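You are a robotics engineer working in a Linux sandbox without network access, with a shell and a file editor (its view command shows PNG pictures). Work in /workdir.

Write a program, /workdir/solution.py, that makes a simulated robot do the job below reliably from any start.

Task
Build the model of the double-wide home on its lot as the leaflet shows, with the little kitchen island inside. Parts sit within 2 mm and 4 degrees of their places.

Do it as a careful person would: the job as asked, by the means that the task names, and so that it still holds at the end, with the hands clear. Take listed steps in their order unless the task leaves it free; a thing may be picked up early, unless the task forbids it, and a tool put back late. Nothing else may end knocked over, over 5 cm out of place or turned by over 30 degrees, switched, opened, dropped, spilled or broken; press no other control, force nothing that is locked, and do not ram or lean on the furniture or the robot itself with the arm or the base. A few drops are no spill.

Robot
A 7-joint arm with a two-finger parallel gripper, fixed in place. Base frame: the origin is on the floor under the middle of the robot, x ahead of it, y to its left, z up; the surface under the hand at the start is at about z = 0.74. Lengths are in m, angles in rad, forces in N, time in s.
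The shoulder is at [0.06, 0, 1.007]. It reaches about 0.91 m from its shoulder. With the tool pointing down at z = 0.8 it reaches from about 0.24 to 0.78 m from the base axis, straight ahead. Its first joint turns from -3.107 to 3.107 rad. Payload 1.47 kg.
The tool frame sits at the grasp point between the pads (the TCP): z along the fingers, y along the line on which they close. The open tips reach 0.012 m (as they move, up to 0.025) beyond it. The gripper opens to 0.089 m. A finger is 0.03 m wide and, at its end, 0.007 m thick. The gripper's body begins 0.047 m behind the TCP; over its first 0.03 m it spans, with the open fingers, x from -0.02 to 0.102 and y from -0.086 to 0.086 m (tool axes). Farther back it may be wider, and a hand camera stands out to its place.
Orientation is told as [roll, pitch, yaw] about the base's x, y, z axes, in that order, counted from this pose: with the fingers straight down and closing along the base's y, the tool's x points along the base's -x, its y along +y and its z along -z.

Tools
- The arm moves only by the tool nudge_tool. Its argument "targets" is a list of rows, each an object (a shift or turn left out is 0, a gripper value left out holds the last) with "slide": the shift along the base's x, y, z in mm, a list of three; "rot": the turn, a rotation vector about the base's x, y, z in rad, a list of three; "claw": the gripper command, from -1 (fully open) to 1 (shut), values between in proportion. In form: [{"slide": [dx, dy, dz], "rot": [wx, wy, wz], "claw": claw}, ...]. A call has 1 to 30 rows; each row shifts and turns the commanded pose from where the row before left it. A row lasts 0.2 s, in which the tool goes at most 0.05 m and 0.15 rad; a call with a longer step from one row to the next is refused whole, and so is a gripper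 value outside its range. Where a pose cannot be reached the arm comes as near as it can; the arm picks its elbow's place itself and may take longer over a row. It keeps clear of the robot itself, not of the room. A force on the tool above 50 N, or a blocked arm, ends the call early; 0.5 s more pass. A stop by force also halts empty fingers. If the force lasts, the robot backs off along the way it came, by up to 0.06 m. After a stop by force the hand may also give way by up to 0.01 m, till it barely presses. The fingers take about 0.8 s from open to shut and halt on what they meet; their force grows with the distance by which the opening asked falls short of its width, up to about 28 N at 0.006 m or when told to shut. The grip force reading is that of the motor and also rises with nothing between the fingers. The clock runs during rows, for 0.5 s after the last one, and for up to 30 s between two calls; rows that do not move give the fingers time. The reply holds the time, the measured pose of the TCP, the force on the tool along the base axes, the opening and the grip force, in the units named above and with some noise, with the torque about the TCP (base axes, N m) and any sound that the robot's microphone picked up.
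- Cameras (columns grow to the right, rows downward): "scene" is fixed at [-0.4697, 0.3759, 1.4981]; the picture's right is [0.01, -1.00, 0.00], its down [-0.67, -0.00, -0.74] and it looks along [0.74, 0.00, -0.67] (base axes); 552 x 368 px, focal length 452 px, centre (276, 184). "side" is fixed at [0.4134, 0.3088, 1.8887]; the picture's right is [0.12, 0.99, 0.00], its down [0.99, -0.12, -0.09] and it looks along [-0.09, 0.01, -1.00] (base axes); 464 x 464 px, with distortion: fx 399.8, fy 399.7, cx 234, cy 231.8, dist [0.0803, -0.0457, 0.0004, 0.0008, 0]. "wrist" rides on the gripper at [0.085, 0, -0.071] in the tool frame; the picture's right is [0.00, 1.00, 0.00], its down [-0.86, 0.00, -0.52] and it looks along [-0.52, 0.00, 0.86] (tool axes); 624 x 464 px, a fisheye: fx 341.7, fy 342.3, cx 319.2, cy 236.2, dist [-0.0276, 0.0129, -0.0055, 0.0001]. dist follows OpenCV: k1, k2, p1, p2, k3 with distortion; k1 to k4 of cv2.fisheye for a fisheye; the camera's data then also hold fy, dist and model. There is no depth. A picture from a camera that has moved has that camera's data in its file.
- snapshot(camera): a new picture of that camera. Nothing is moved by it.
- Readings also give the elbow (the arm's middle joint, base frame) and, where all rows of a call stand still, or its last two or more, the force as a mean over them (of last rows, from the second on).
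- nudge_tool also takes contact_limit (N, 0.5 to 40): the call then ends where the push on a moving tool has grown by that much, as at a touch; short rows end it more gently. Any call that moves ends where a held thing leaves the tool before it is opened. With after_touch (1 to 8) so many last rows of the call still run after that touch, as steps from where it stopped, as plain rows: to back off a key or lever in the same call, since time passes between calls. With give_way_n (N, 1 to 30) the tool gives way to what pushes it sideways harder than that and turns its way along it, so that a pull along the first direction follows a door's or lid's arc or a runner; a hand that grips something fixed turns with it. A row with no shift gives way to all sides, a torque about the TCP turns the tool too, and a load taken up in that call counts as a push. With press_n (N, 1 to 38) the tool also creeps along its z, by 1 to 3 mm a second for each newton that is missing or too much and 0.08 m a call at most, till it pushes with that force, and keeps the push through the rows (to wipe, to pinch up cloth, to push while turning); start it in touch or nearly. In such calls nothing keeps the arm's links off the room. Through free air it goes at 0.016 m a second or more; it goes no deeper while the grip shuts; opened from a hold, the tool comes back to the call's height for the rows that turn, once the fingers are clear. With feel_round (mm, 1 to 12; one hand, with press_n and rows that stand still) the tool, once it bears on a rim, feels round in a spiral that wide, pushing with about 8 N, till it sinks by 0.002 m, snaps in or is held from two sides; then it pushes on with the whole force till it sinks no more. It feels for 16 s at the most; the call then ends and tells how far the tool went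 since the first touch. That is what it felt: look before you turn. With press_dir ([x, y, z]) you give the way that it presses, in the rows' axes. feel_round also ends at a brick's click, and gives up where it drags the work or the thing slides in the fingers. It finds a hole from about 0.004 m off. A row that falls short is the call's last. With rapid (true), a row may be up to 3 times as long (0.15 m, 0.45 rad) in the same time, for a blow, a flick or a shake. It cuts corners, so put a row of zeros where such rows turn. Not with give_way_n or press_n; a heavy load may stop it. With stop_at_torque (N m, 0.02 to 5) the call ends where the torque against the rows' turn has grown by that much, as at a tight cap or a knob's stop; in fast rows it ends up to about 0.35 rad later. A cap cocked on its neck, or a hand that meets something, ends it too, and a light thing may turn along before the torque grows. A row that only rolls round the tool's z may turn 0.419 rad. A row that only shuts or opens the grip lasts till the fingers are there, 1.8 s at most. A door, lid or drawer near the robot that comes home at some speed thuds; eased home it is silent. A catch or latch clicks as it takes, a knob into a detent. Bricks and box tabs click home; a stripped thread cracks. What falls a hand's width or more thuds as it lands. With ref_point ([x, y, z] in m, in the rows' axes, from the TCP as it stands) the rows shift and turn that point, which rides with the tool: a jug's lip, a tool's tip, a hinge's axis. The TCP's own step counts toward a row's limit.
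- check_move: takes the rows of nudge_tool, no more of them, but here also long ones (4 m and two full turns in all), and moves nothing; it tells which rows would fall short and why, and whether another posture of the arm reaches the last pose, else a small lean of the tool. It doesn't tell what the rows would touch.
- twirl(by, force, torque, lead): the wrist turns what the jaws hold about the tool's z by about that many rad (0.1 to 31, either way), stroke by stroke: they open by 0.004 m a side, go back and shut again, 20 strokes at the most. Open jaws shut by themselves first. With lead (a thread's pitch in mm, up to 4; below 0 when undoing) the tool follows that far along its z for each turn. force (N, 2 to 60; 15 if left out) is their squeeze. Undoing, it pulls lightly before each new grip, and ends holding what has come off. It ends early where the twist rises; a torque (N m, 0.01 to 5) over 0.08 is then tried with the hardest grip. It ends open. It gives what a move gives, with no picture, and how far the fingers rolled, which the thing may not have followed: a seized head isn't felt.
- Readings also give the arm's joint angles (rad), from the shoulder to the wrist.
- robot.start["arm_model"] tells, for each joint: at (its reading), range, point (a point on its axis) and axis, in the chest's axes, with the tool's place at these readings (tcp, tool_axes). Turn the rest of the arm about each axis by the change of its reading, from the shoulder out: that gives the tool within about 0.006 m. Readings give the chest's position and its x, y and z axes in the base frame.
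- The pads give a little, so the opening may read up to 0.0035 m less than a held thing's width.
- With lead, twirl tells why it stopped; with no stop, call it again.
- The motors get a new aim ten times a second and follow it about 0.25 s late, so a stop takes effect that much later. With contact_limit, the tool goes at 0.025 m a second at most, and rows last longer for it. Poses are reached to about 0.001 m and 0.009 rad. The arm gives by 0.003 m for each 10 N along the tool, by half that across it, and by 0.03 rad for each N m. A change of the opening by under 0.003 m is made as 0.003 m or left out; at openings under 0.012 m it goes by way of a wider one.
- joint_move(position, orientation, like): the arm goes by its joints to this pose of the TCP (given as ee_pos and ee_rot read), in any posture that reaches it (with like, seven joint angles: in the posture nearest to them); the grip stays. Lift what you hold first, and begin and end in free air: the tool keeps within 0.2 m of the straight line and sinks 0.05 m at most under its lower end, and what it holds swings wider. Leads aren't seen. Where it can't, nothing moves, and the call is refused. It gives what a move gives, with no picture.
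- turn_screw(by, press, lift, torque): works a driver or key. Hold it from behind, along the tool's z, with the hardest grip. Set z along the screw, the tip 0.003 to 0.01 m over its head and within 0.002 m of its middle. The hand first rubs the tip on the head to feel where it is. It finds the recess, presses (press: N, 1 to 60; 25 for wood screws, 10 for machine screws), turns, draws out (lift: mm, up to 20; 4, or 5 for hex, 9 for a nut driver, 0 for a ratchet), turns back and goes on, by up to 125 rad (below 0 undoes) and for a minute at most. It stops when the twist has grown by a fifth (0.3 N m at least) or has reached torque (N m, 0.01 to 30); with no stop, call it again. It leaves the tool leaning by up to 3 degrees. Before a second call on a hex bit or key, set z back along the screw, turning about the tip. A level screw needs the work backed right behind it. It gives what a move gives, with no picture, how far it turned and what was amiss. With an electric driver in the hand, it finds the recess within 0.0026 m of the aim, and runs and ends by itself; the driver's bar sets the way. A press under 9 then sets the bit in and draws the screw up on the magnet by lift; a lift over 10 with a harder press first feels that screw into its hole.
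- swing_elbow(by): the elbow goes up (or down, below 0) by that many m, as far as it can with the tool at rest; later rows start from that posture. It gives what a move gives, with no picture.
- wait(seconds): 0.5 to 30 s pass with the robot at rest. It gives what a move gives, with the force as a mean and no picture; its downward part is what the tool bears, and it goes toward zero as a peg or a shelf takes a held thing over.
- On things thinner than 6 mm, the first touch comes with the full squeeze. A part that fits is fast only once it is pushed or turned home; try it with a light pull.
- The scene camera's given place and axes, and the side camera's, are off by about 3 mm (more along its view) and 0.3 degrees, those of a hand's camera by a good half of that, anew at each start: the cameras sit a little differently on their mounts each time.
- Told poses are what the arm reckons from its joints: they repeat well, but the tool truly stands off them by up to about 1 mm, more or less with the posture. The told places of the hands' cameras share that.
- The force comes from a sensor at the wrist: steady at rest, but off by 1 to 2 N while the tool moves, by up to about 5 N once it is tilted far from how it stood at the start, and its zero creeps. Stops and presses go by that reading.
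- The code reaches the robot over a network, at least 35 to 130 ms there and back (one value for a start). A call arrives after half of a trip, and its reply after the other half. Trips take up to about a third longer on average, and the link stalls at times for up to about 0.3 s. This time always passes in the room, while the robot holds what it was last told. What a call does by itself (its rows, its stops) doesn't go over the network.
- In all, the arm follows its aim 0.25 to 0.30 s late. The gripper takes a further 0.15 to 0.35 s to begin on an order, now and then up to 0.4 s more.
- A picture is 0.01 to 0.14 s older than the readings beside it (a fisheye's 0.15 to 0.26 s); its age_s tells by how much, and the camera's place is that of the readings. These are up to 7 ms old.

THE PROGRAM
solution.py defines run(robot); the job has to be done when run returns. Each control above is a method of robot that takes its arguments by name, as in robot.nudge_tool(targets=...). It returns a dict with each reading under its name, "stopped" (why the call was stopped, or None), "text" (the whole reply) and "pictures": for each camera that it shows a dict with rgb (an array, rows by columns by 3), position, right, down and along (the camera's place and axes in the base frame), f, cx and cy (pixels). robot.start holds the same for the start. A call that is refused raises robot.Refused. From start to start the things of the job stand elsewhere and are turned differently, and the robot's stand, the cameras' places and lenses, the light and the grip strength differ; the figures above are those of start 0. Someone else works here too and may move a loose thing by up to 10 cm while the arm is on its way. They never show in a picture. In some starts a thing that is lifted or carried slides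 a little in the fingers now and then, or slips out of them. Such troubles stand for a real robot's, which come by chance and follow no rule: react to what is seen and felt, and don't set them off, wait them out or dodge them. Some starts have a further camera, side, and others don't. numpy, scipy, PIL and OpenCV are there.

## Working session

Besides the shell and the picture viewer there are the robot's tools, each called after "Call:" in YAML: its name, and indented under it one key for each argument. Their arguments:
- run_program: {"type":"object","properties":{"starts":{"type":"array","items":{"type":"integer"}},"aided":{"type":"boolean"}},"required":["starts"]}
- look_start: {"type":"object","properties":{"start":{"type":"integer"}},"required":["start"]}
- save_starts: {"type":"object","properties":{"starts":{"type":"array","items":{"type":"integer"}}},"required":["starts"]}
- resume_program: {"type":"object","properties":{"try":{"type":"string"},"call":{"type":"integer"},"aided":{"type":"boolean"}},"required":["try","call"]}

Start 0 reads:
time: 0.0
ee_pos: [0.3777, 0.0302, 1.0718]
ee_rot: [0.0, 0.0, 0.0]
wrist_force: [0.0, 0.0, 0.0]
wrist_torque: [0.0, 0.0, 0.0]
opening: 0.0888
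grasp_force: 0.0
joint angles: [1.386, -0.958, -0.773, 2.189, -0.614, 1.716, -2.368]
elbow: [0.0561, -0.2211, 1.2059]
chest position: [0.0002, 0.0001, 1.0071]
chest axes: [[1.0, 0.0, 0.0], [0.0, 1.0, 0.0], [0.0, 0.0, 1.0]]
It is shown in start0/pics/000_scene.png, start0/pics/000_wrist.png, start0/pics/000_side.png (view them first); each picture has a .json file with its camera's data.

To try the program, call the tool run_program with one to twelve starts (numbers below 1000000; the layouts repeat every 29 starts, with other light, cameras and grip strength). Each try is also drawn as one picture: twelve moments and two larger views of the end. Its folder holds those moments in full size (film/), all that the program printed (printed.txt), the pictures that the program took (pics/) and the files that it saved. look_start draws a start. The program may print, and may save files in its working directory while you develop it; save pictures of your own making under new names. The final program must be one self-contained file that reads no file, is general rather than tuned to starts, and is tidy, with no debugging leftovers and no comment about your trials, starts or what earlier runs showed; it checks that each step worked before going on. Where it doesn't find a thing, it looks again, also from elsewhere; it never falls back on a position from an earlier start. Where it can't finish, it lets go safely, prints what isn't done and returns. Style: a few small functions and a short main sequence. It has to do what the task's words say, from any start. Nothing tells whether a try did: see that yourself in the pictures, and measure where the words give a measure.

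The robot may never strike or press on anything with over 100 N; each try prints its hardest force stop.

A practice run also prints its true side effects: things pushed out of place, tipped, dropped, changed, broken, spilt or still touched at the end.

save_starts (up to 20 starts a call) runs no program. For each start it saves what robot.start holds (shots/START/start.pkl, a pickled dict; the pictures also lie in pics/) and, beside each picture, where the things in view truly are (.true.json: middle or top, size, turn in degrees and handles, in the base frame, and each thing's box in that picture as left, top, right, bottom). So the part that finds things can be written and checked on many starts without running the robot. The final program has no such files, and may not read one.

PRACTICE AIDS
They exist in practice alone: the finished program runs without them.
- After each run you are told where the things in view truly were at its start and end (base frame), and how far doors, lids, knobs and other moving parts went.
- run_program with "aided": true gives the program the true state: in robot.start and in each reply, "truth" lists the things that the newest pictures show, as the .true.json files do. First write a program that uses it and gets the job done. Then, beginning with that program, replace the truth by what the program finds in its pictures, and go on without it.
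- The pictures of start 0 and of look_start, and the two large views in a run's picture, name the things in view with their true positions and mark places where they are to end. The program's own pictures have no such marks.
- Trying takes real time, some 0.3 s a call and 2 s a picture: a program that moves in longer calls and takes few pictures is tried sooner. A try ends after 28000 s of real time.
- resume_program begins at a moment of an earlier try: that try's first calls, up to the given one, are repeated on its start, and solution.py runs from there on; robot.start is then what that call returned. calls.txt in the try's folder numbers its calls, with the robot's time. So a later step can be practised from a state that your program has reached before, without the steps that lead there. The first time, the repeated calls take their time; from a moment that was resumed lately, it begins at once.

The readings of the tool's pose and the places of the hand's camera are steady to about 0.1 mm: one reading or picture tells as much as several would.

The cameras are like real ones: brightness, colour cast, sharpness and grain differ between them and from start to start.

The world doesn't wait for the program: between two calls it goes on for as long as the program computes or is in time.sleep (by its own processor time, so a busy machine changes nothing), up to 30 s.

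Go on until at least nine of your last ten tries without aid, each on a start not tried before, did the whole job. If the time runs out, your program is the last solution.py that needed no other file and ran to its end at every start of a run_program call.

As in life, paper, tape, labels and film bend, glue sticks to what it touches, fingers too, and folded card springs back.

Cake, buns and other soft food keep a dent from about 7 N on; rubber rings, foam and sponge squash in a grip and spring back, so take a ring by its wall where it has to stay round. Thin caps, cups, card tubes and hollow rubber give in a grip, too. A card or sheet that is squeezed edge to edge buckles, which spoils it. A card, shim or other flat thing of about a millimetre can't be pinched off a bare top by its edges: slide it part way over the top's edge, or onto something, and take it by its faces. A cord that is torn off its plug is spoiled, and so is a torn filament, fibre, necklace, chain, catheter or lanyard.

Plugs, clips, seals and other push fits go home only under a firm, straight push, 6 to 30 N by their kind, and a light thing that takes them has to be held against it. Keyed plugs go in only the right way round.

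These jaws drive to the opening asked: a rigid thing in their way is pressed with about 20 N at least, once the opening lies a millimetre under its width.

```bash
cd /workdir; ls -laR . | head -50; cat start0/pics/*.json
```

```text
.:
total 16
drwxr-xr-x  4 agent agent 4096 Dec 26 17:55 .
drwxr-xr-x 22 root  root  4096 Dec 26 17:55 ..
drwxr-xr-x  2 agent agent 4096 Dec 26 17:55 pics
drwxr-xr-x  3 agent agent 4096 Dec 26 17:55 start0

./pics:
total 8
drwxr-xr-x 2 agent agent 4096 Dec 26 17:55 .
drwxr-xr-x 4 agent agent 4096 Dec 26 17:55 ..

./start0:
total 12
drwxr-xr-x 3 agent agent 4096 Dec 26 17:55 .
drwxr-xr-x 4 agent agent 4096 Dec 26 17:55 ..
drwxr-xr-x 2 agent agent 4096 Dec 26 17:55 pics

./start0/pics:
total 1052
drwxr-xr-x 2 agent agent   4096 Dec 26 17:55 .
drwxr-xr-x 3 agent agent   4096 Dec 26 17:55 ..
-rw-r--r-- 1 agent agent    194 Jan  1  1970 000_scene.json
-rw-r--r-- 1 agent agent 292135 Jan  1  1970 000_scene.png
-rw-r--r-- 1 agent agent    275 Jan  1  1970 000_side.json
-rw-r--r-- 1 agent agent 309873 Jan  1  1970 000_side.png
-rw-r--r-- 1 agent agent    273 Jan  1  1970 000_wrist.json
-rw-r--r-- 1 agent agent 447228 Jan  1  1970 000_wrist.png
{"position": [-0.4697, 0.3759, 1.4981], "right": [0.0053, -1.0, 0.0], "down": [-0.6715, -0.0036, -0.741], "along": [0.741, 0.0039, -0.6715], "f": 451.9, "cx": 276.0, "cy": 184.0, "age_s": 0.101}{"position": [0.4134, 0.3088, 1.8887], "right": [0.1211, 0.9926, 0.0], "down": [0.9882, -0.1206, -0.0942], "along": [-0.0935, 0.0114, -0.9956], "f": 399.8, "cx": 234.0, "cy": 231.8, "fy": 399.7, "dist": [0.0803, -0.0457, 0.0004, 0.0008, 0], "model": "radial", "age_s": 0.125}{"position": [0.2917, 0.0304, 1.1419], "right": [-0.001, 1.0, -0.0009], "down": [0.8556, 0.0014, 0.5176], "along": [0.5176, -0.0002, -0.8556], "f":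 341.7, "cx": 319.2, "cy": 236.2, "fy": 342.3, "dist": [-0.0276, 0.0129, -0.0055, 0.0001], "model": "fisheye", "age_s": 0.237}
```

View /workdir/start0/pics/000_scene.png

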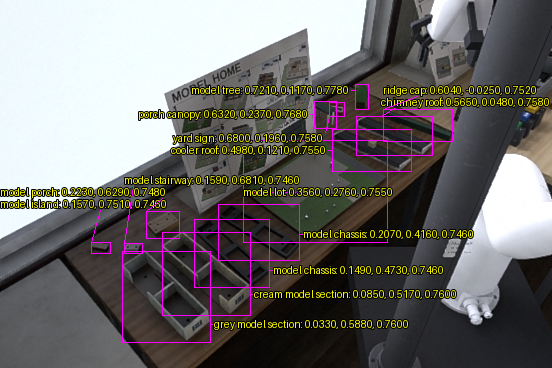

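View /workdir/start0/pics/000_wrist.png

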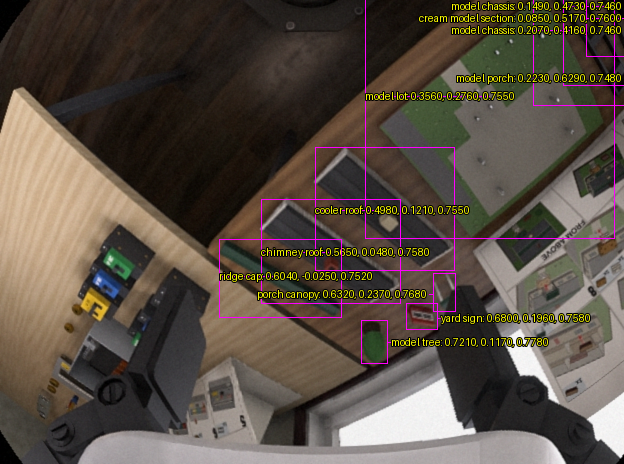

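View /workdir/start0/pics/000_side.png

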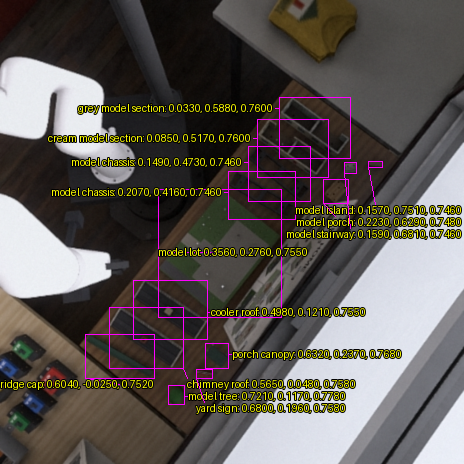

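Call:
save_starts:
  starts: [0,1,2,3,4,5,6,7,8,9,10,11,12,13,14,15,16,17,18,19]

```text
shots/0: start.pkl, pics/000_scene.true.json, pics/000_wrist.true.json, pics/000_side.true.json
shots/1: start.pkl, pics/000_scene.true.json, pics/000_wrist.true.json, pics/000_side.true.json
shots/2: start.pkl, pics/000_scene.true.json, pics/000_wrist.true.json, pics/000_side.true.json
shots/3: start.pkl, pics/000_scene.true.json, pics/000_wrist.true.json, pics/000_side.true.json
shots/4: start.pkl, pics/000_scene.true.json, pics/000_wrist.true.json, pics/000_side.true.json
shots/5: start.pkl, pics/000_scene.true.json, pics/000_wrist.true.json, pics/000_side.true.json
shots/6: start.pkl, pics/000_scene.true.json, pics/000_wrist.true.json, pics/000_side.true.json
shots/7: start.pkl, pics/000_scene.true.json, pics/000_wrist.true.json, pics/000_side.true.json
shots/8: start.pkl, pics/000_scene.true.json, pics/000_wrist.true.json, pics/000_side.true.json
shots/9: start.pkl, pics/000_scene.true.json, pics/000_wrist.true.json, pics/000_side.true.json
shots/10: start.pkl, pics/000_scene.true.json, pics/000_wrist.true.json, pics/000_side.true.json
shots/11: start.pkl, pics/000_scene.true.json, pics/000_wrist.true.json, pics/000_side.true.json
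shots/12: start.pkl, pics/000_scene.true.json, pics/000_wrist.true.json, pics/000_side.true.json
shots/13: start.pkl, pics/000_scene.true.json, pics/000_wrist.true.json, pics/000_side.true.json
shots/14: start.pkl, pics/000_scene.true.json, pics/000_wrist.true.json, pics/000_side.true.json
shots/15: start.pkl, pics/000_scene.true.json, pics/000_wrist.true.json, pics/000_side.true.json
shots/16: start.pkl, pics/000_scene.true.json, pics/000_wrist.true.json, pics/000_side.true.json
shots/17: start.pkl, pics/000_scene.true.json, pics/000_wrist.true.json, pics/000_side.true.json
shots/18: start.pkl, pics/000_scene.true.json, pics/000_wrist.true.json, pics/000_side.true.json
shots/19: start.pkl, pics/000_scene.true.json, pics/000_wrist.true.json, pics/000_side.true.json
```

```bash
cd /workdir; nproc; free -g; python3 -c "import sys,cv2,numpy,scipy;print(sys.version,cv2.__version__,numpy.__version__,scipy.__version__)"; pip list 2>/dev/null | head -50
```

```text
2
               total        used        free      shared  buff/cache   available
Mem:               3           0           3           0           0           3
Swap:              0           0           0
3.13.15 (main, Aug  5 2026, 12:25:43) [GCC 15.3.0] 4.12.0 2.3.5 1.16.1
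```

```bash
cd /workdir; ls -R shots/0; cat shots/0/pics/000_side.true.json; echo; python3 -c "
import pickle
s=pickle.load(open('shots/0/start.pkl','rb'))
for k,v in s.items():
    if k=='pictures':
        for c,p in v.items(): print(c,{a:(b if a!='rgb' else b.shape) for a,b in p.items()})
    else: print(k,':',v)
"
```

```text
shots/0:
pics
start.pkl

shots/0/pics:
000_scene.json
000_scene.png
000_scene.true.json
000_side.json
000_side.png
000_side.true.json
000_wrist.json
000_wrist.png
000_wrist.true.json
{"time_s": 0.0, "things": [{"name": "model lot", "centre": [0.356, 0.276, 0.755], "size": [0.29, 0.215, 0.03], "yaw": -46.0, "tilt": 0, "foot_top_z": [0.74, 0.77], "box": [158, 189, 281, 317]}, {"name": "model chassis", "centre": [0.207, 0.416, 0.746], "size": [0.196, 0.046, 0.012], "yaw": 52.0, "tilt": 0, "foot_top_z": [0.74, 0.752], "box": [228, 171, 295, 219]}, {"name": "model chassis", "centre": [0.149, 0.473, 0.746], "size": [0.196, 0.046, 0.012], "yaw": 43.0, "tilt": 0, "foot_top_z": [0.74, 0.752], "box": [248, 146, 310, 201]}, {"name": "cream model section", "centre": [0.085, 0.517, 0.76], "size": [0.2, 0.055, 0.04], "yaw": 48.0, "tilt": 0, "foot_top_z": [0.74, 0.78], "box": [257, 119, 328, 177]}, {"name": "grey model section", "centre": [0.033, 0.588, 0.76], "size": [0.2, 0.055, 0.04], "yaw": 46.0, "tilt": 0, "foot_top_z": [0.74, 0.78], "box": [279, 97, 350, 158]}, {"name": "model island", "centre": [0.157, 0.751, 0.746], "size": [0.036, 0.013, 0.013], "yaw": -103.0, "tilt": 0, "foot_top_z": [0.74, 0.753], "box": [368, 161, 382, 167]}, {"name": "cooler roof", "centre": [0.498, 0.121, 0.755], "size": [0.208, 0.059, 0.031], "yaw": 50.0, "tilt": 0, "foot_top_z": [0.74, 0.771], "box": [133, 280, 207, 339]}, {"name": "chimney roof", "centre": [0.565, 0.048, 0.758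], "size": [0.208, 0.059, 0.036], "yaw": 50.0, "tilt": 0, "foot_top_z": [0.74, 0.776], "box": [109, 307, 183, 368]}, {"name": "ridge cap", "centre": [0.604, -0.025, 0.752], "size": [0.201, 0.018, 0.025], "yaw": -126.0, "tilt": 0, "foot_top_z": [0.74, 0.765], "box": [85, 334, 154, 378]}, {"name": "model porch", "centre": [0.223, 0.629, 0.748], "size": [0.058, 0.04, 0.016], "yaw": -48.0, "tilt": 0, "foot_top_z": [0.74, 0.756], "box": [323, 179, 348, 203]}, {"name": "model stairway", "centre": [0.159, 0.681, 0.746], "size": [0.03, 0.024, 0.012], "yaw": 89.0, "tilt": 0, "foot_top_z": [0.74, 0.752], "box": [344, 162, 356, 173]}, {"name": "porch canopy", "centre": [0.632, 0.237, 0.768], "size": [0.056, 0.031, 0.056], "yaw": -134.0, "tilt": 0, "foot_top_z": [0.74, 0.796], "box": [205, 343, 228, 368]}, {"name": "model tree", "centre": [0.721, 0.117, 0.778], "size": [0.036, 0.036, 0.076], "yaw": -33.0, "tilt": 0, "foot_top_z": [0.74, 0.816], "box": [168, 385, 184, 404]}, {"name": "yard sign", "centre": [0.68, 0.196, 0.758], "size": [0.042, 0.014, 0.036], "yaw": -106.0, "tilt": 0, "foot_top_z": [0.74, 0.776], "box": [196, 369, 212, 378]}]}
stopped : None
text : time: 0.0
ee_pos: [0.3777, 0.0302, 1.0718]
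ee_rot: [0.0, 0.0, 0.0]
wrist_force: [0.0, 0.0, 0.0]
wrist_torque: [0.0, 0.0, 0.0]
opening: 0.0888
grasp_force: 0.0
joint angles: [1.386, -0.958, -0.773, 2.189, -0.614, 1.716, -2.368]
elbow: [0.0561, -0.2211, 1.2059]
chest position: [0.0002, 0.0001, 1.0071]
chest axes: [[1.0, 0.0, 0.0], [0.0, 1.0, 0.0], [0.0, 0.0, 1.0]]
time : 0.0
ee_pos : [0.3777, 0.0302, 1.0718]
ee_rot : [0.0, 0.0, 0.0]
wrist_force : [0.0, 0.0, 0.0]
wrist_torque : [0.0, 0.0, 0.0]
opening : 0.0888
grasp_force : 0.0
joint angles : [1.386, -0.958, -0.773, 2.189, -0.614, 1.716, -2.368]
elbow : [0.0561, -0.2211, 1.2059]
chest position : [0.0002, 0.0001, 1.0071]
chest axes : [[1.0, 0.0, 0.0], [0.0, 1.0, 0.0], [0.0, 0.0, 1.0]]
scene {'position': array([-0.4697,  0.3759,  1.4981]), 'right': array([ 0.0053, -1.    ,  0.    ]), 'down': array([-0.6715, -0.0036, -0.741 ]), 'along': array([ 0.741 ,  0.0039, -0.6715]), 'f': 451.9, 'cx': 276.0, 'cy': 184.0, 'age_s': 0.101, 'rgb': (368, 552, 3)}
wrist {'position': array([0.2917, 0.0304, 1.1419]), 'right': array([-1.e-03,  1.e+00, -9.e-04]), 'down': array([0.8556, 0.0014, 0.5176]), 'along': array([ 5.176e-01, -2.000e-04, -8.556e-01]), 'f': 341.7, 'cx': 319.2, 'cy': 236.2, 'fy': 342.3, 'dist': array([-0.0276,  0.0129, -0.0055,  0.0001]), 'model': 'fisheye', 'age_s': 0.237, 'rgb': (464, 624, 3)}
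side {'position': array([0.4134, 0.3088, 1.8887]), 'right': array([0.1211, 0.9926, 0.    ]), 'down': array([ 0.9882, -0.1206, -0.0942]), 'along': array([-0.0935,  0.0114, -0.9956]), 'f': 399.8, 'cx': 234.0, 'cy': 231.8, 'fy': 399.7, 'dist': array([ 0.0803, -0.0457,  0.0004,  0.0008,  0.    ]), 'model': 'radial', 'age_s': 0.125, 'rgb': (464, 464, 3)}
arm_model : {'at': [1.38527, -0.95766, -0.77248, 2.18812, -0.61523, 1.71548, -2.36841], 'range': [[-3.05433, 3.05433], [-2.02458, 2.05949], [-3.05433, 3.05433], [-0.05236, 3.15905], [-3.05433, 3.05433], [-1.65806, 3.10669], [-3.05433, 3.05433]], 'point': [[0.06, 0.0, 0.0], [0.06, 0.0, 0.0], [0.0158, -0.2355, 0.1686], [0.0558, -0.221, 0.1994], [0.3232, -0.0228, 0.3115], [0.3232, -0.0228, 0.3115], [0.3776, 0.0302, 0.2145]], 'axis': [[0.0, 0.0, 1.0], [-0.9828, 0.1844, 0.0], [-0.1508, -0.8038, 0.5755], [-0.6298, 0.5268, 0.5708], [0.7086, 0.6907, 0.1444], [-0.6979, 0.7162, -0.0003], [0.0004, -0.0001, -1.0]], 'slides': [False, False, False, False, False, False, False], 'tcp': [0.3777, 0.0302, 0.0647], 'tool_axes': [[-1.0, 0.0006, -0.0004], [0.0006, 1.0, -0.0001], [0.0004, -0.0001, -1.0]]}
```

Call:
save_starts:
  starts: [20,21,22,23,24,25,26,27,28,29,30,31,32,33,34,35,36,37,38,39]

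```text
shots/20: start.pkl, pics/000_scene.true.json, pics/000_wrist.true.json, pics/000_side.true.json
shots/21: start.pkl, pics/000_scene.true.json, pics/000_wrist.true.json, pics/000_side.true.json
shots/22: start.pkl, pics/000_scene.true.json, pics/000_wrist.true.json, pics/000_side.true.json
shots/23: start.pkl, pics/000_scene.true.json, pics/000_wrist.true.json, pics/000_side.true.json
shots/24: start.pkl, pics/000_scene.true.json, pics/000_wrist.true.json, pics/000_side.true.json
shots/25: start.pkl, pics/000_scene.true.json, pics/000_wrist.true.json, pics/000_side.true.json
shots/26: start.pkl, pics/000_scene.true.json, pics/000_wrist.true.json, pics/000_side.true.json
shots/27: start.pkl, pics/000_scene.true.json, pics/000_wrist.true.json, pics/000_side.true.json
shots/28: start.pkl, pics/000_scene.true.json, pics/000_wrist.true.json, pics/000_side.true.json
shots/29: start.pkl, pics/000_scene.true.json, pics/000_wrist.true.json, pics/000_side.true.json
shots/30: start.pkl, pics/000_scene.true.json, pics/000_wrist.true.json, pics/000_side.true.json
shots/31: start.pkl, pics/000_scene.true.json, pics/000_wrist.true.json, pics/000_side.true.json
shots/32: start.pkl, pics/000_scene.true.json, pics/000_wrist.true.json, pics/000_side.true.json
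shots/33: start.pkl, pics/000_scene.true.json, pics/000_wrist.true.json, pics/000_side.true.json
shots/34: start.pkl, pics/000_scene.true.json, pics/000_wrist.true.json, pics/000_side.true.json
shots/35: start.pkl, pics/000_scene.true.json, pics/000_wrist.true.json, pics/000_side.true.json
shots/36: start.pkl, pics/000_scene.true.json, pics/000_wrist.true.json, pics/000_side.true.json
shots/37: start.pkl, pics/000_scene.true.json, pics/000_wrist.true.json, pics/000_side.true.json
shots/38: start.pkl, pics/000_scene.true.json, pics/000_wrist.true.json, pics/000_side.true.json
shots/39: start.pkl, pics/000_scene.true.json, pics/000_wrist.true.json, pics/000_side.true.json
```

```bash
cd /workdir; mkdir -p dev view; cat > dev/ov.py <<'E'
import pickle,json,glob,cv2,numpy as np
for s in range(40):
    st=pickle.load(open(f'shots/{s}/start.pkl','rb'))
    th={}
    for f in glob.glob(f'shots/{s}/pics/*.true.json'):
        for t in json.load(open(f))['things']: th[(t['name'],tuple(t['centre']))]=t
    lot=[t for t in th.values() if t['name']=='model lot'][0]
    print(s,list(st['pictures']),st['ee_pos'],st['ee_rot'],len(th),lot['centre'],lot['yaw'],lot['size'], st['chest position'], np.round(st['pictures']['scene']['position'],2))
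ims=[]
for cam in ['scene','side','wrist']:
  for k in range(0,30,6):
    ims=[]
    for s in range(k,k+6):
        st=pickle.load(open(f'shots/{s}/start.pkl','rb'))
        im=st['pictures'][cam]['rgb'][...,::-1].copy() if cam in st['pictures'] else np.zeros((464,464,3),np.uint8)
        cv2.putText(im,str(s),(5,25),0,0.8,(0,0,255),2)
        ims.append(im)
    cv2.imwrite(f'view/ov_{cam}_{k}.png',np.vstack([np.hstack(ims[:3]),np.hstack(ims[3:])]))
E
python3 dev/ov.py
```

```text
0 ['scene', 'wrist', 'side'] [0.3777, 0.0302, 1.0718] [0.0, 0.0, 0.0] 14 [0.356, 0.276, 0.755] -46.0 [0.29, 0.215, 0.03] [0.0002, 0.0001, 1.0071] [-0.47  0.38  1.5 ]
1 ['scene', 'wrist', 'side'] [0.3923, -0.257, 1.0739] [0.0, 0.0, 0.0] 16 [0.351, -0.064, 0.755] -83.0 [0.29, 0.215, 0.03] [-0.0002, -0.0, 1.007] [-0.25 -1.07  1.66]
2 ['scene', 'wrist', 'side'] [0.1048, 0.429, 1.0488] [0.002, 0.0, 0.0] 16 [0.31, 0.307, 0.755] -48.0 [0.29, 0.215, 0.03] [0.0002, 0.0001, 1.0069] [ 0.64 -0.43  1.49]
3 ['scene', 'wrist', 'side'] [0.3647, 0.1429, 1.0828] [0.003, 0.002, -0.002] 16 [0.353, 0.287, 0.755] -45.0 [0.29, 0.215, 0.03] [0.0, 0.0, 1.0071] [-0.75  0.37  1.72]
4 ['scene', 'wrist', 'side'] [0.4484, -0.1155, 1.0587] [0.0, 0.0, 0.0] 16 [0.449, 0.048, 0.755] -84.0 [0.29, 0.215, 0.03] [0.0001, -0.0001, 1.007] [-0.4   1.04  1.57]
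5 ['scene', 'wrist', 'side'] [0.4629, 0.0046, 1.0136] [0.0, 0.0, 0.002] 16 [0.347, 0.287, 0.755] -48.0 [0.29, 0.215, 0.03] [-0.0, -0.0001, 1.0071] [-0.44  0.65  1.43]
6 ['scene', 'wrist', 'side'] [0.3392, 0.4102, 1.0529] [0.0, 0.0, 0.0] 14 [0.382, 0.045, 0.755] -88.0 [0.29, 0.215, 0.03] [0.0001, 0.0001, 1.0068] [-0.07 -0.6   1.43]
7 ['scene', 'wrist', 'side'] [0.394, 0.1006, 1.0472] [0.0, -0.002, 0.002] 16 [0.334, 0.038, 0.755] -93.0 [0.29, 0.215, 0.03] [0.0001, -0.0001, 1.0069] [-0.07  0.64  1.64]
8 ['scene', 'wrist', 'side'] [0.0991, 0.4808, 1.0818] [-0.002, 0.0, 0.0] 16 [0.354, 0.259, 0.755] -44.0 [0.29, 0.215, 0.03] [0.0003, -0.0001, 1.007] [-0.75  0.37  1.72]
9 ['scene', 'wrist', 'side'] [0.4127, -0.0259, 1.0634] [0.0, 0.0, 0.0] 16 [0.405, 0.047, 0.755] -90.0 [0.29, 0.215, 0.03] [0.0001, 0.0002, 1.007] [-0.14  0.74  1.59]
10 ['scene', 'wrist', 'side'] [0.4481, -0.1162, 1.0416] [0.0, 0.0, 0.0] 16 [0.403, -0.009, 0.755] -86.0 [0.29, 0.215, 0.03] [0.0, -0.0001, 1.0071] [-0.01 -0.71  1.39]
11 ['scene', 'wrist', 'side'] [0.485, 0.2238, 0.9935] [0.0, 0.0, -0.004] 16 [0.352, 0.298, 0.755] -43.0 [0.29, 0.215, 0.03] [-0.0, -0.0001, 1.0069] [-0.6   0.54  1.43]
12 ['scene', 'wrist', 'side'] [0.423, 0.1446, 1.0027] [-0.002, 0.0, 0.002] 16 [0.303, 0.308, 0.755] 142.0 [0.29, 0.215, 0.03] [0.0003, 0.0001, 1.007] [-0.76  0.72  1.8 ]
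13 ['scene', 'wrist', 'side'] [0.3872, 0.3681, 1.0591] [0.0, 0.0, 0.0] 15 [0.397, 0.003, 0.755] -97.0 [0.29, 0.215, 0.03] [0.0003, 0.0001, 1.0069] [-0.2   0.64  1.52]
14 ['scene', 'wrist', 'side'] [0.4192, -0.3014, 1.0459] [0.0, 0.0, 0.001] 16 [0.384, 0.005, 0.755] -92.0 [0.29, 0.215, 0.03] [-0.0001, -0.0001, 1.007] [-0.09 -0.58  1.49]
15 ['scene', 'wrist', 'side'] [0.4583, 0.0664, 1.012] [-0.002, -0.002, 0.0] 16 [0.341, 0.278, 0.755] -40.0 [0.29, 0.215, 0.03] [0.0, 0.0001, 1.0071] [-0.38  0.55  1.54]
16 ['scene', 'wrist', 'side'] [0.3401, 0.141, 1.0225] [0.0, 0.002, -0.004] 16 [0.405, 0.241, 0.755] -42.0 [0.29, 0.215, 0.03] [0.0001, -0.0001, 1.0071] [-1.16  0.61  1.79]
17 ['scene', 'wrist', 'side'] [0.3911, 0.0176, 1.0721] [0.002, -0.002, 0.002] 16 [0.433, 0.033, 0.755] -88.0 [0.29, 0.215, 0.03] [0.0001, 0.0001, 1.007] [-0.07  0.7   1.67]
18 ['scene', 'wrist', 'side'] [0.3982, 0.2355, 1.084] [0.0, 0.0, 0.0] 16 [0.383, 0.097, 0.755] -89.0 [0.29, 0.215, 0.03] [-0.0, 0.0002, 1.0072] [-0.15  0.99  1.8 ]
19 ['scene', 'wrist', 'side'] [0.449, 0.0898, 1.0493] [0.003, 0.002, -0.002] 16 [0.329, -0.016, 0.755] -89.0 [0.29, 0.215, 0.03] [-0.0001, 0.0001, 1.0071] [-0.05  0.79  1.53]
20 ['scene', 'wrist', 'side'] [0.3728, -0.2743, 1.0806] [0.0, -0.002, 0.0] 16 [0.38, -0.011, 0.755] -93.0 [0.29, 0.215, 0.03] [0.0002, 0.0002, 1.0072] [-0.02  0.62  1.75]
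21 ['scene', 'wrist', 'side'] [0.2885, 0.3132, 1.0288] [0.0, 0.0, 0.0] 16 [0.38, 0.247, 0.755] -53.0 [0.29, 0.215, 0.03] [0.0001, -0.0002, 1.007] [-0.46  0.46  1.44]
22 ['scene', 'wrist', 'side'] [0.4465, 0.1227, 1.0059] [0.0, 0.0, 0.0] 16 [0.324, 0.317, 0.755] -41.0 [0.29, 0.215, 0.03] [0.0001, 0.0001, 1.0069] [-0.38  0.62  1.55]
23 ['scene', 'wrist', 'side'] [0.4559, 0.0841, 1.0259] [0.0, 0.0, -0.002] 16 [0.341, -0.108, 0.755] -87.0 [0.29, 0.215, 0.03] [-0.0001, 0.0002, 1.0071] [-0.16  0.64  1.48]
24 ['scene', 'wrist', 'side'] [0.228, 0.4168, 1.0166] [0.0, 0.002, -0.002] 16 [0.349, 0.275, 0.755] -50.0 [0.29, 0.215, 0.03] [0.0001, -0.0002, 1.007] [-0.52  0.53  1.44]
25 ['scene', 'wrist', 'side'] [0.3442, 0.1477, 1.0068] [0.0, -0.001, -0.002] 16 [0.395, -0.061, 0.755] -94.0 [0.29, 0.215, 0.03] [0.0001, -0.0001, 1.007] [-0.14 -0.64  1.44]
26 ['scene', 'wrist', 'side'] [0.3957, 0.2225, 1.0744] [0.0, 0.0, 0.0] 16 [0.311, 0.304, 0.755] -42.0 [0.29, 0.215, 0.03] [0.0, -0.0001, 1.0068] [ 0.3  -0.46  1.54]
27 ['scene', 'wrist', 'side'] [0.388, 0.2488, 1.0693] [0.0, 0.002, 0.0] 16 [0.386, 0.339, 0.755] -44.0 [0.29, 0.215, 0.03] [-0.0001, -0.0002, 1.0069] [-0.34  0.37  1.62]
28 ['scene', 'wrist', 'side'] [0.4603, -0.0523, 1.0684] [-0.002, 0.0, 0.002] 16 [0.392, 0.092, 0.755] -89.0 [0.29, 0.215, 0.03] [-0.0001, 0.0, 1.0071] [0.09 0.81 1.55]
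29 ['scene', 'wrist', 'side'] [0.3904, 0.031, 1.0705] [0.0, 0.0, 0.0] 16 [0.356, 0.276, 0.755] -46.0 [0.29, 0.215, 0.03] [-0.0001, -0.0, 1.007] [-0.24  0.39  1.72]
30 ['scene', 'wrist', 'side'] [0.4083, 0.3443, 1.0853] [0.0, 0.0, 0.0] 16 [0.351, -0.064, 0.755] -83.0 [0.29, 0.215, 0.03] [-0.0, -0.0001, 1.007] [-0.22 -0.74  1.48]
31 ['scene', 'wrist', 'side'] [0.2024, 0.3113, 1.0412] [-0.002, 0.0, 0.0] 16 [0.31, 0.307, 0.755] -48.0 [0.29, 0.215, 0.03] [-0.0001, -0.0, 1.0069] [ 0.55 -0.48  1.48]
32 ['scene', 'wrist', 'side'] [0.2363, 0.3011, 1.0126] [0.0, 0.0, 0.0] 16 [0.353, 0.287, 0.755] -45.0 [0.29, 0.215, 0.03] [-0.0001, 0.0001, 1.007] [ 0.54 -0.66  1.76]
33 ['scene', 'wrist', 'side'] [0.4589, -0.0645, 1.0401] [-0.009, 0.002, 0.007] 16 [0.449, 0.048, 0.755] -84.0 [0.29, 0.215, 0.03] [-0.0001, 0.0001, 1.007] [ 0.63 -0.48  1.67]
34 ['scene', 'wrist', 'side'] [0.4341, -0.0122, 1.0083] [-0.002, -0.004, 0.0] 16 [0.347, 0.287, 0.755] -48.0 [0.29, 0.215, 0.03] [-0.0001, 0.0, 1.007] [-0.25  0.37  1.71]
35 ['scene', 'wrist', 'side'] [0.364, 0.1444, 1.0286] [0.0, 0.0, 0.002] 16 [0.382, 0.045, 0.755] -88.0 [0.29, 0.215, 0.03] [-0.0, 0.0001, 1.0071] [-0.16  0.67  1.54]
36 ['scene', 'wrist', 'side'] [0.3024, 0.3563, 1.0579] [0.0, 0.0, 0.0] 16 [0.334, 0.038, 0.755] -93.0 [0.29, 0.215, 0.03] [0.0001, -0.0, 1.007] [-0.17  0.55  1.65]
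37 ['scene', 'wrist', 'side'] [0.0767, 0.358, 0.9843] [0.0, -0.003, -0.003] 15 [0.354, 0.259, 0.755] -44.0 [0.29, 0.215, 0.03] [0.0, 0.0001, 1.0069] [ 0.33 -0.4   1.63]
38 ['scene', 'wrist', 'side'] [0.3094, 0.4218, 1.0645] [0.0, 0.0, 0.002] 14 [0.405, 0.047, 0.755] -90.0 [0.29, 0.215, 0.03] [0.0002, 0.0001, 1.007] [-0.19  0.68  1.6 ]
39 ['scene', 'wrist', 'side'] [0.4312, 0.2672, 1.0699] [-0.001, 0.002, 0.002] 16 [0.403, -0.009, 0.755] -86.0 [0.29, 0.215, 0.03] [-0.0001, -0.0001, 1.007] [ 0.11 -0.64  1.55]
```

View /workdir/view/ov_scene_0.png

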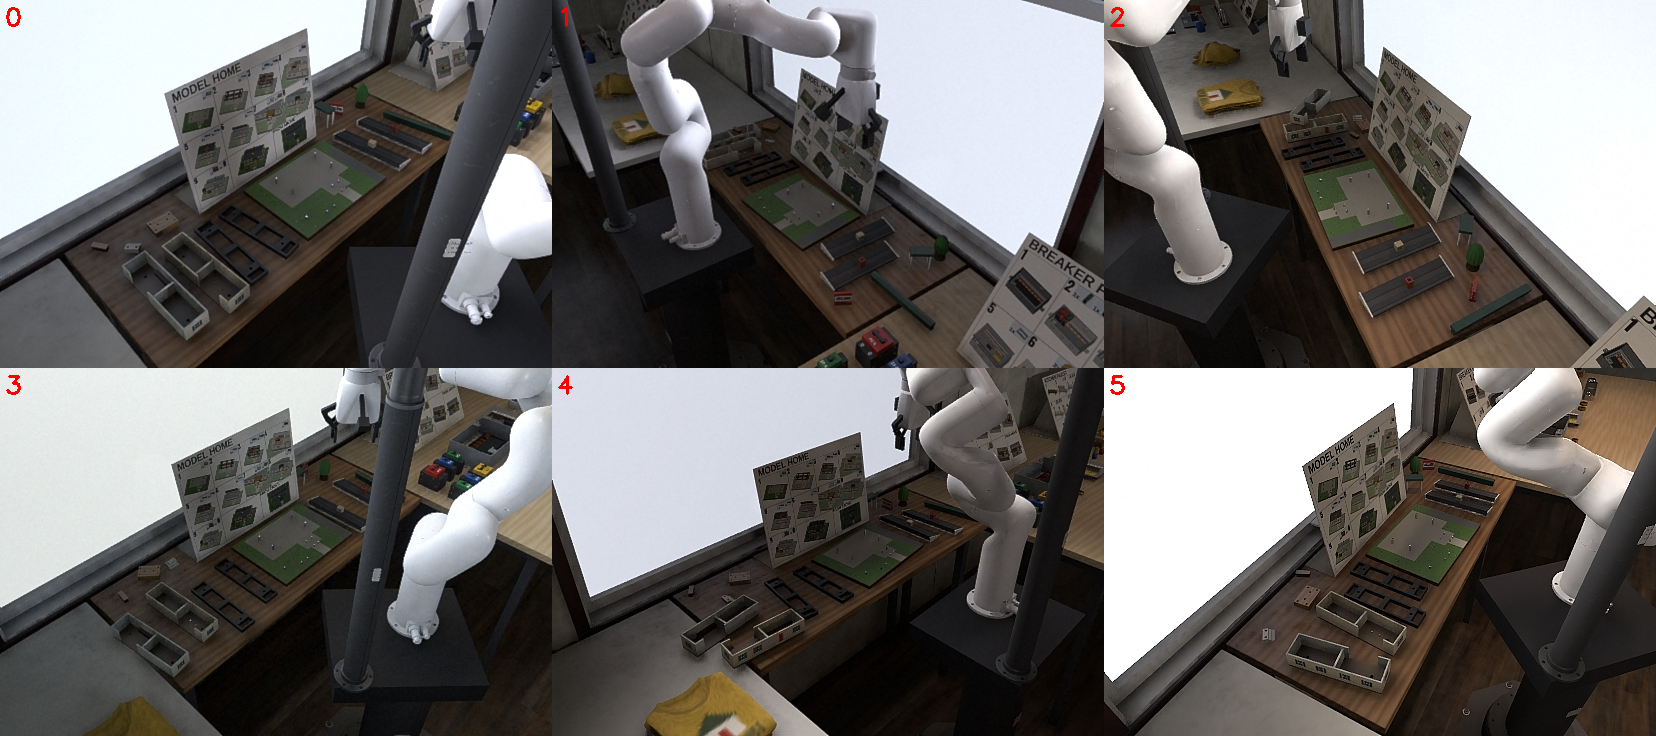

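View /workdir/view/ov_wrist_0.png

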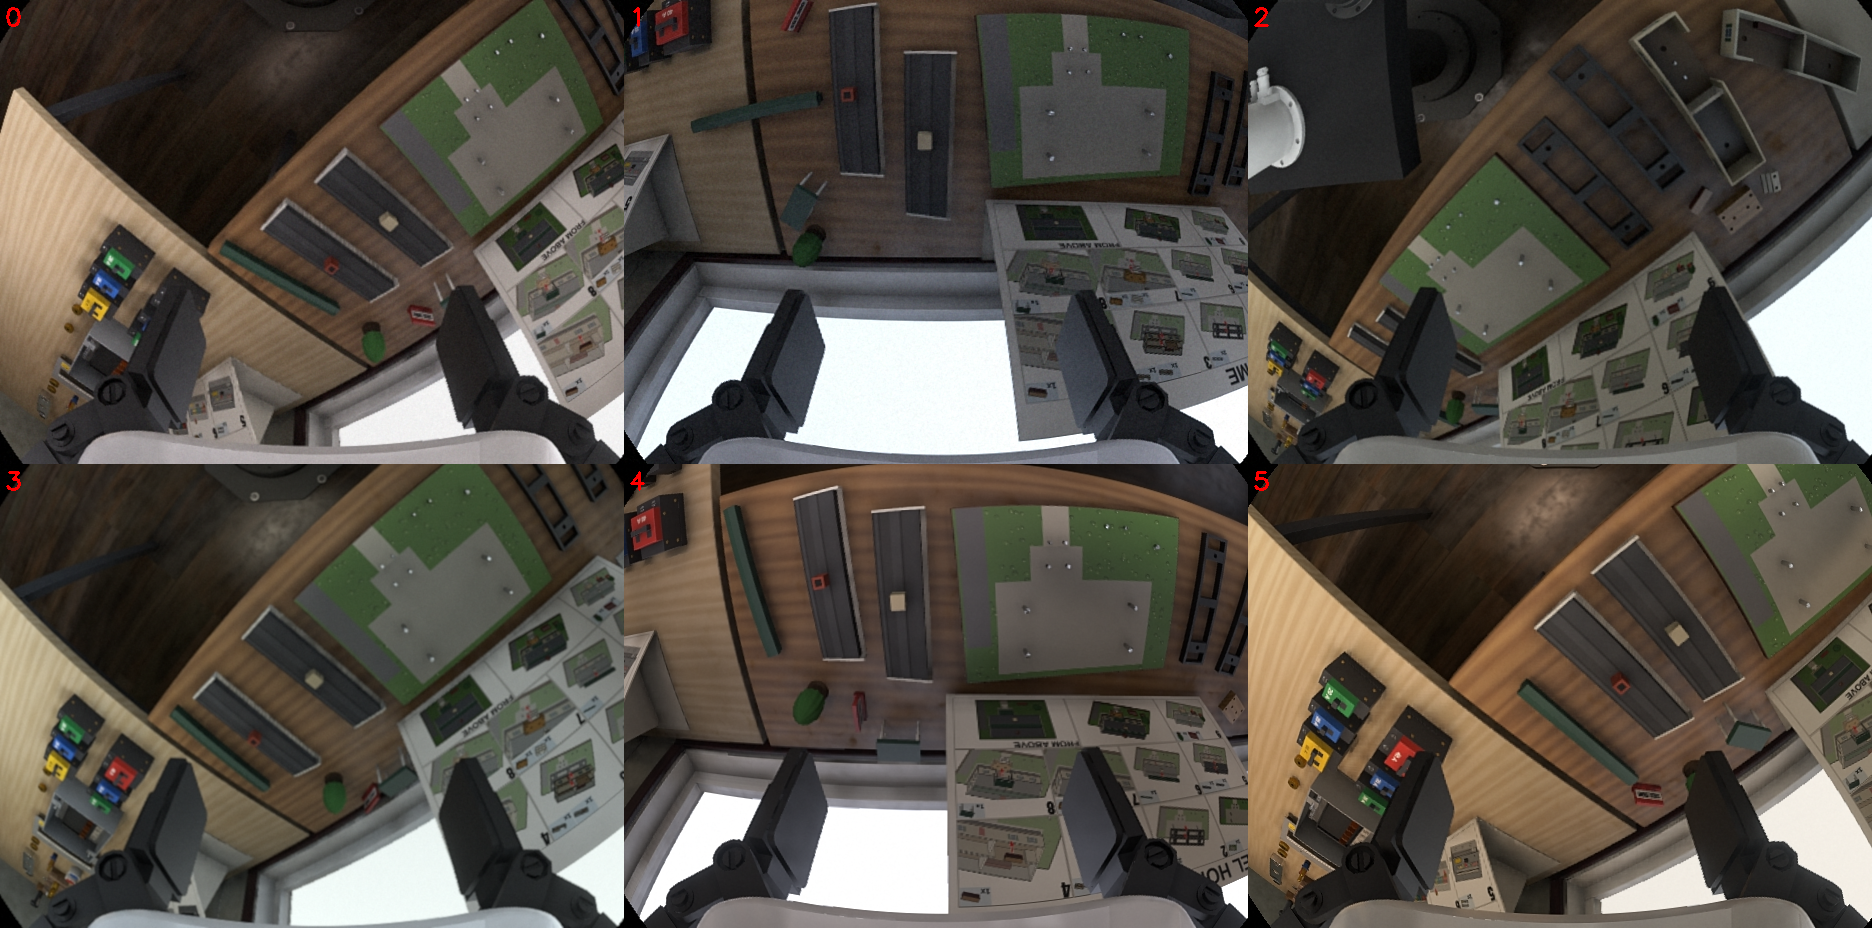

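View /workdir/view/ov_side_0.png

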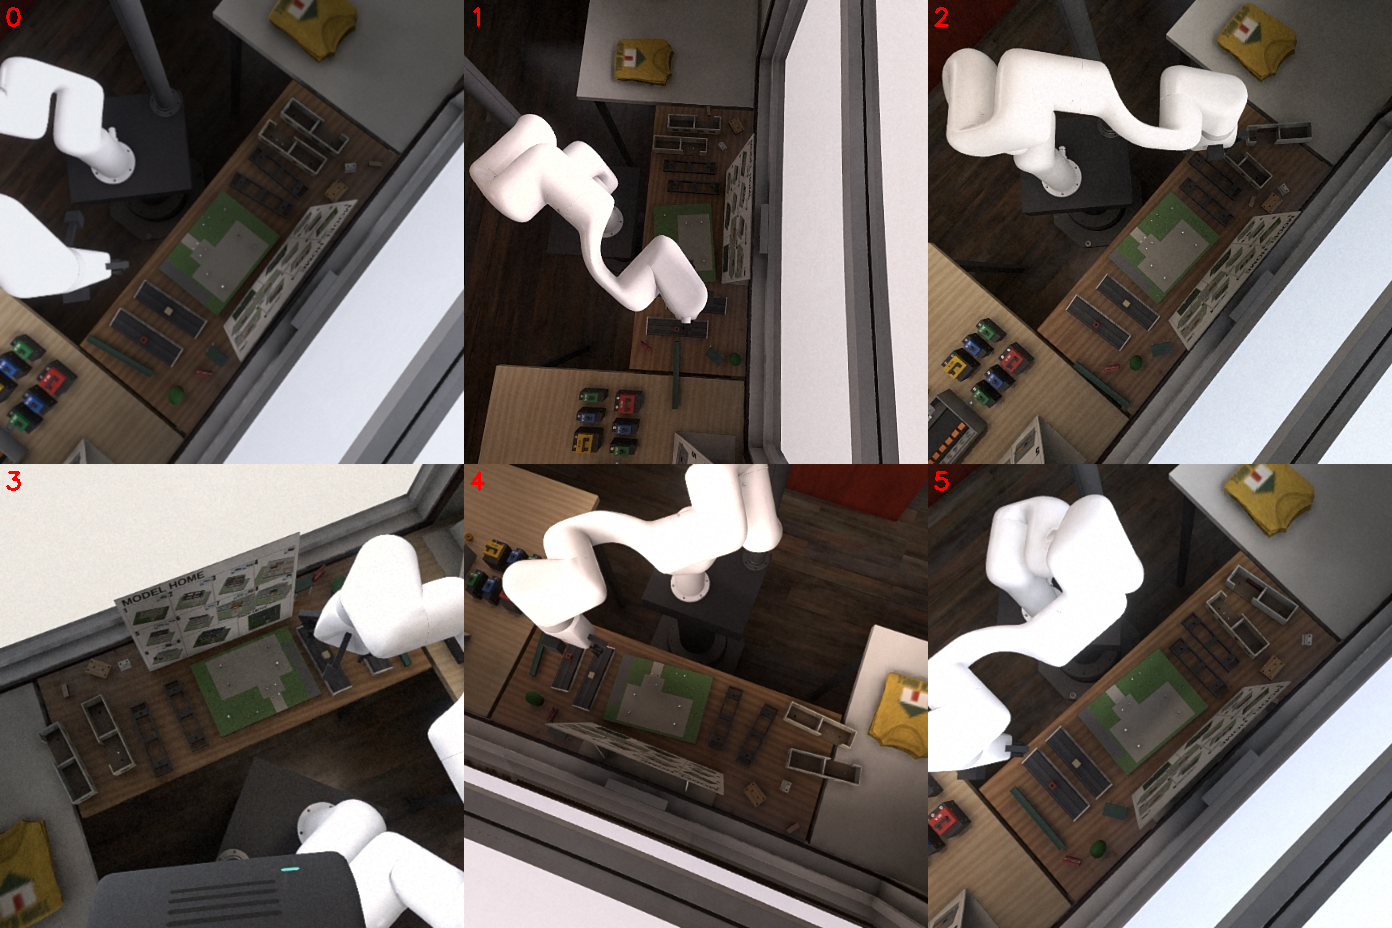

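```bash
cd /workdir; cat > dev/tr.py <<'E'
import pickle,json,glob,cv2,numpy as np,collections
def truth(s):
    th={}
    for f in glob.glob(f'shots/{s}/pics/*.true.json'):
        for t in json.load(open(f))['things']: th[(t['name'],tuple(t['centre']))]=t
    return list(th.values())
if __name__=='__main__':
  by=collections.defaultdict(list)
  for s in range(29):
    th=truth(s)
    lot=[t for t in th if t['name']=='model lot'][0]
    a=np.radians(lot['yaw']);
    if s==12: a-=np.pi
    R=np.array([[np.cos(a),np.sin(a)],[-np.sin(a),np.cos(a)]])
    for t in th:
        p=R@(np.array(t['centre'][:2])-lot['centre'][:2])
        by[t['name']].append((s,np.round(p*1000).astype(int).tolist(),int((t['yaw']-np.degrees(a)+180)%360-180),t['tilt'],t['size'],round(np.hypot(t['centre'][0]-.06,t['centre'][1]),2), {k:v for k,v in t.items() if k not in('name','centre','size','yaw','tilt','foot_top_z','box')}))
  for n,l in by.items():
    print(n,len(l),set(tuple(x[4]) for x in l),set(x[3] for x in l),l[0][6])
    print('   ',' '.join(f"{x[0]}:{x[1][0]},{x[1][1]},{x[2]}" for x in l))
    print('   reach',min(x[5] for x in l),max(x[5] for x in l))
E
python3 dev/tr.py
```

```text
Traceback (most recent call last):
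  File "/workdir/dev/tr.py", line 17, in <module>
    by[t['name']].append((s,np.round(p*1000).astype(int).tolist(),int((t['yaw']-np.degrees(a)+180)%360-180),t['tilt'],t['size'],round(np.hypot(t['centre'][0]-.06,t['centre'][1]),2), {k:v for k,v in t.items() if k not in('name','centre','size','yaw','tilt','foot_top_z','box')}))
                                                                       ~^^^^^^^
KeyError: 'yaw'
```

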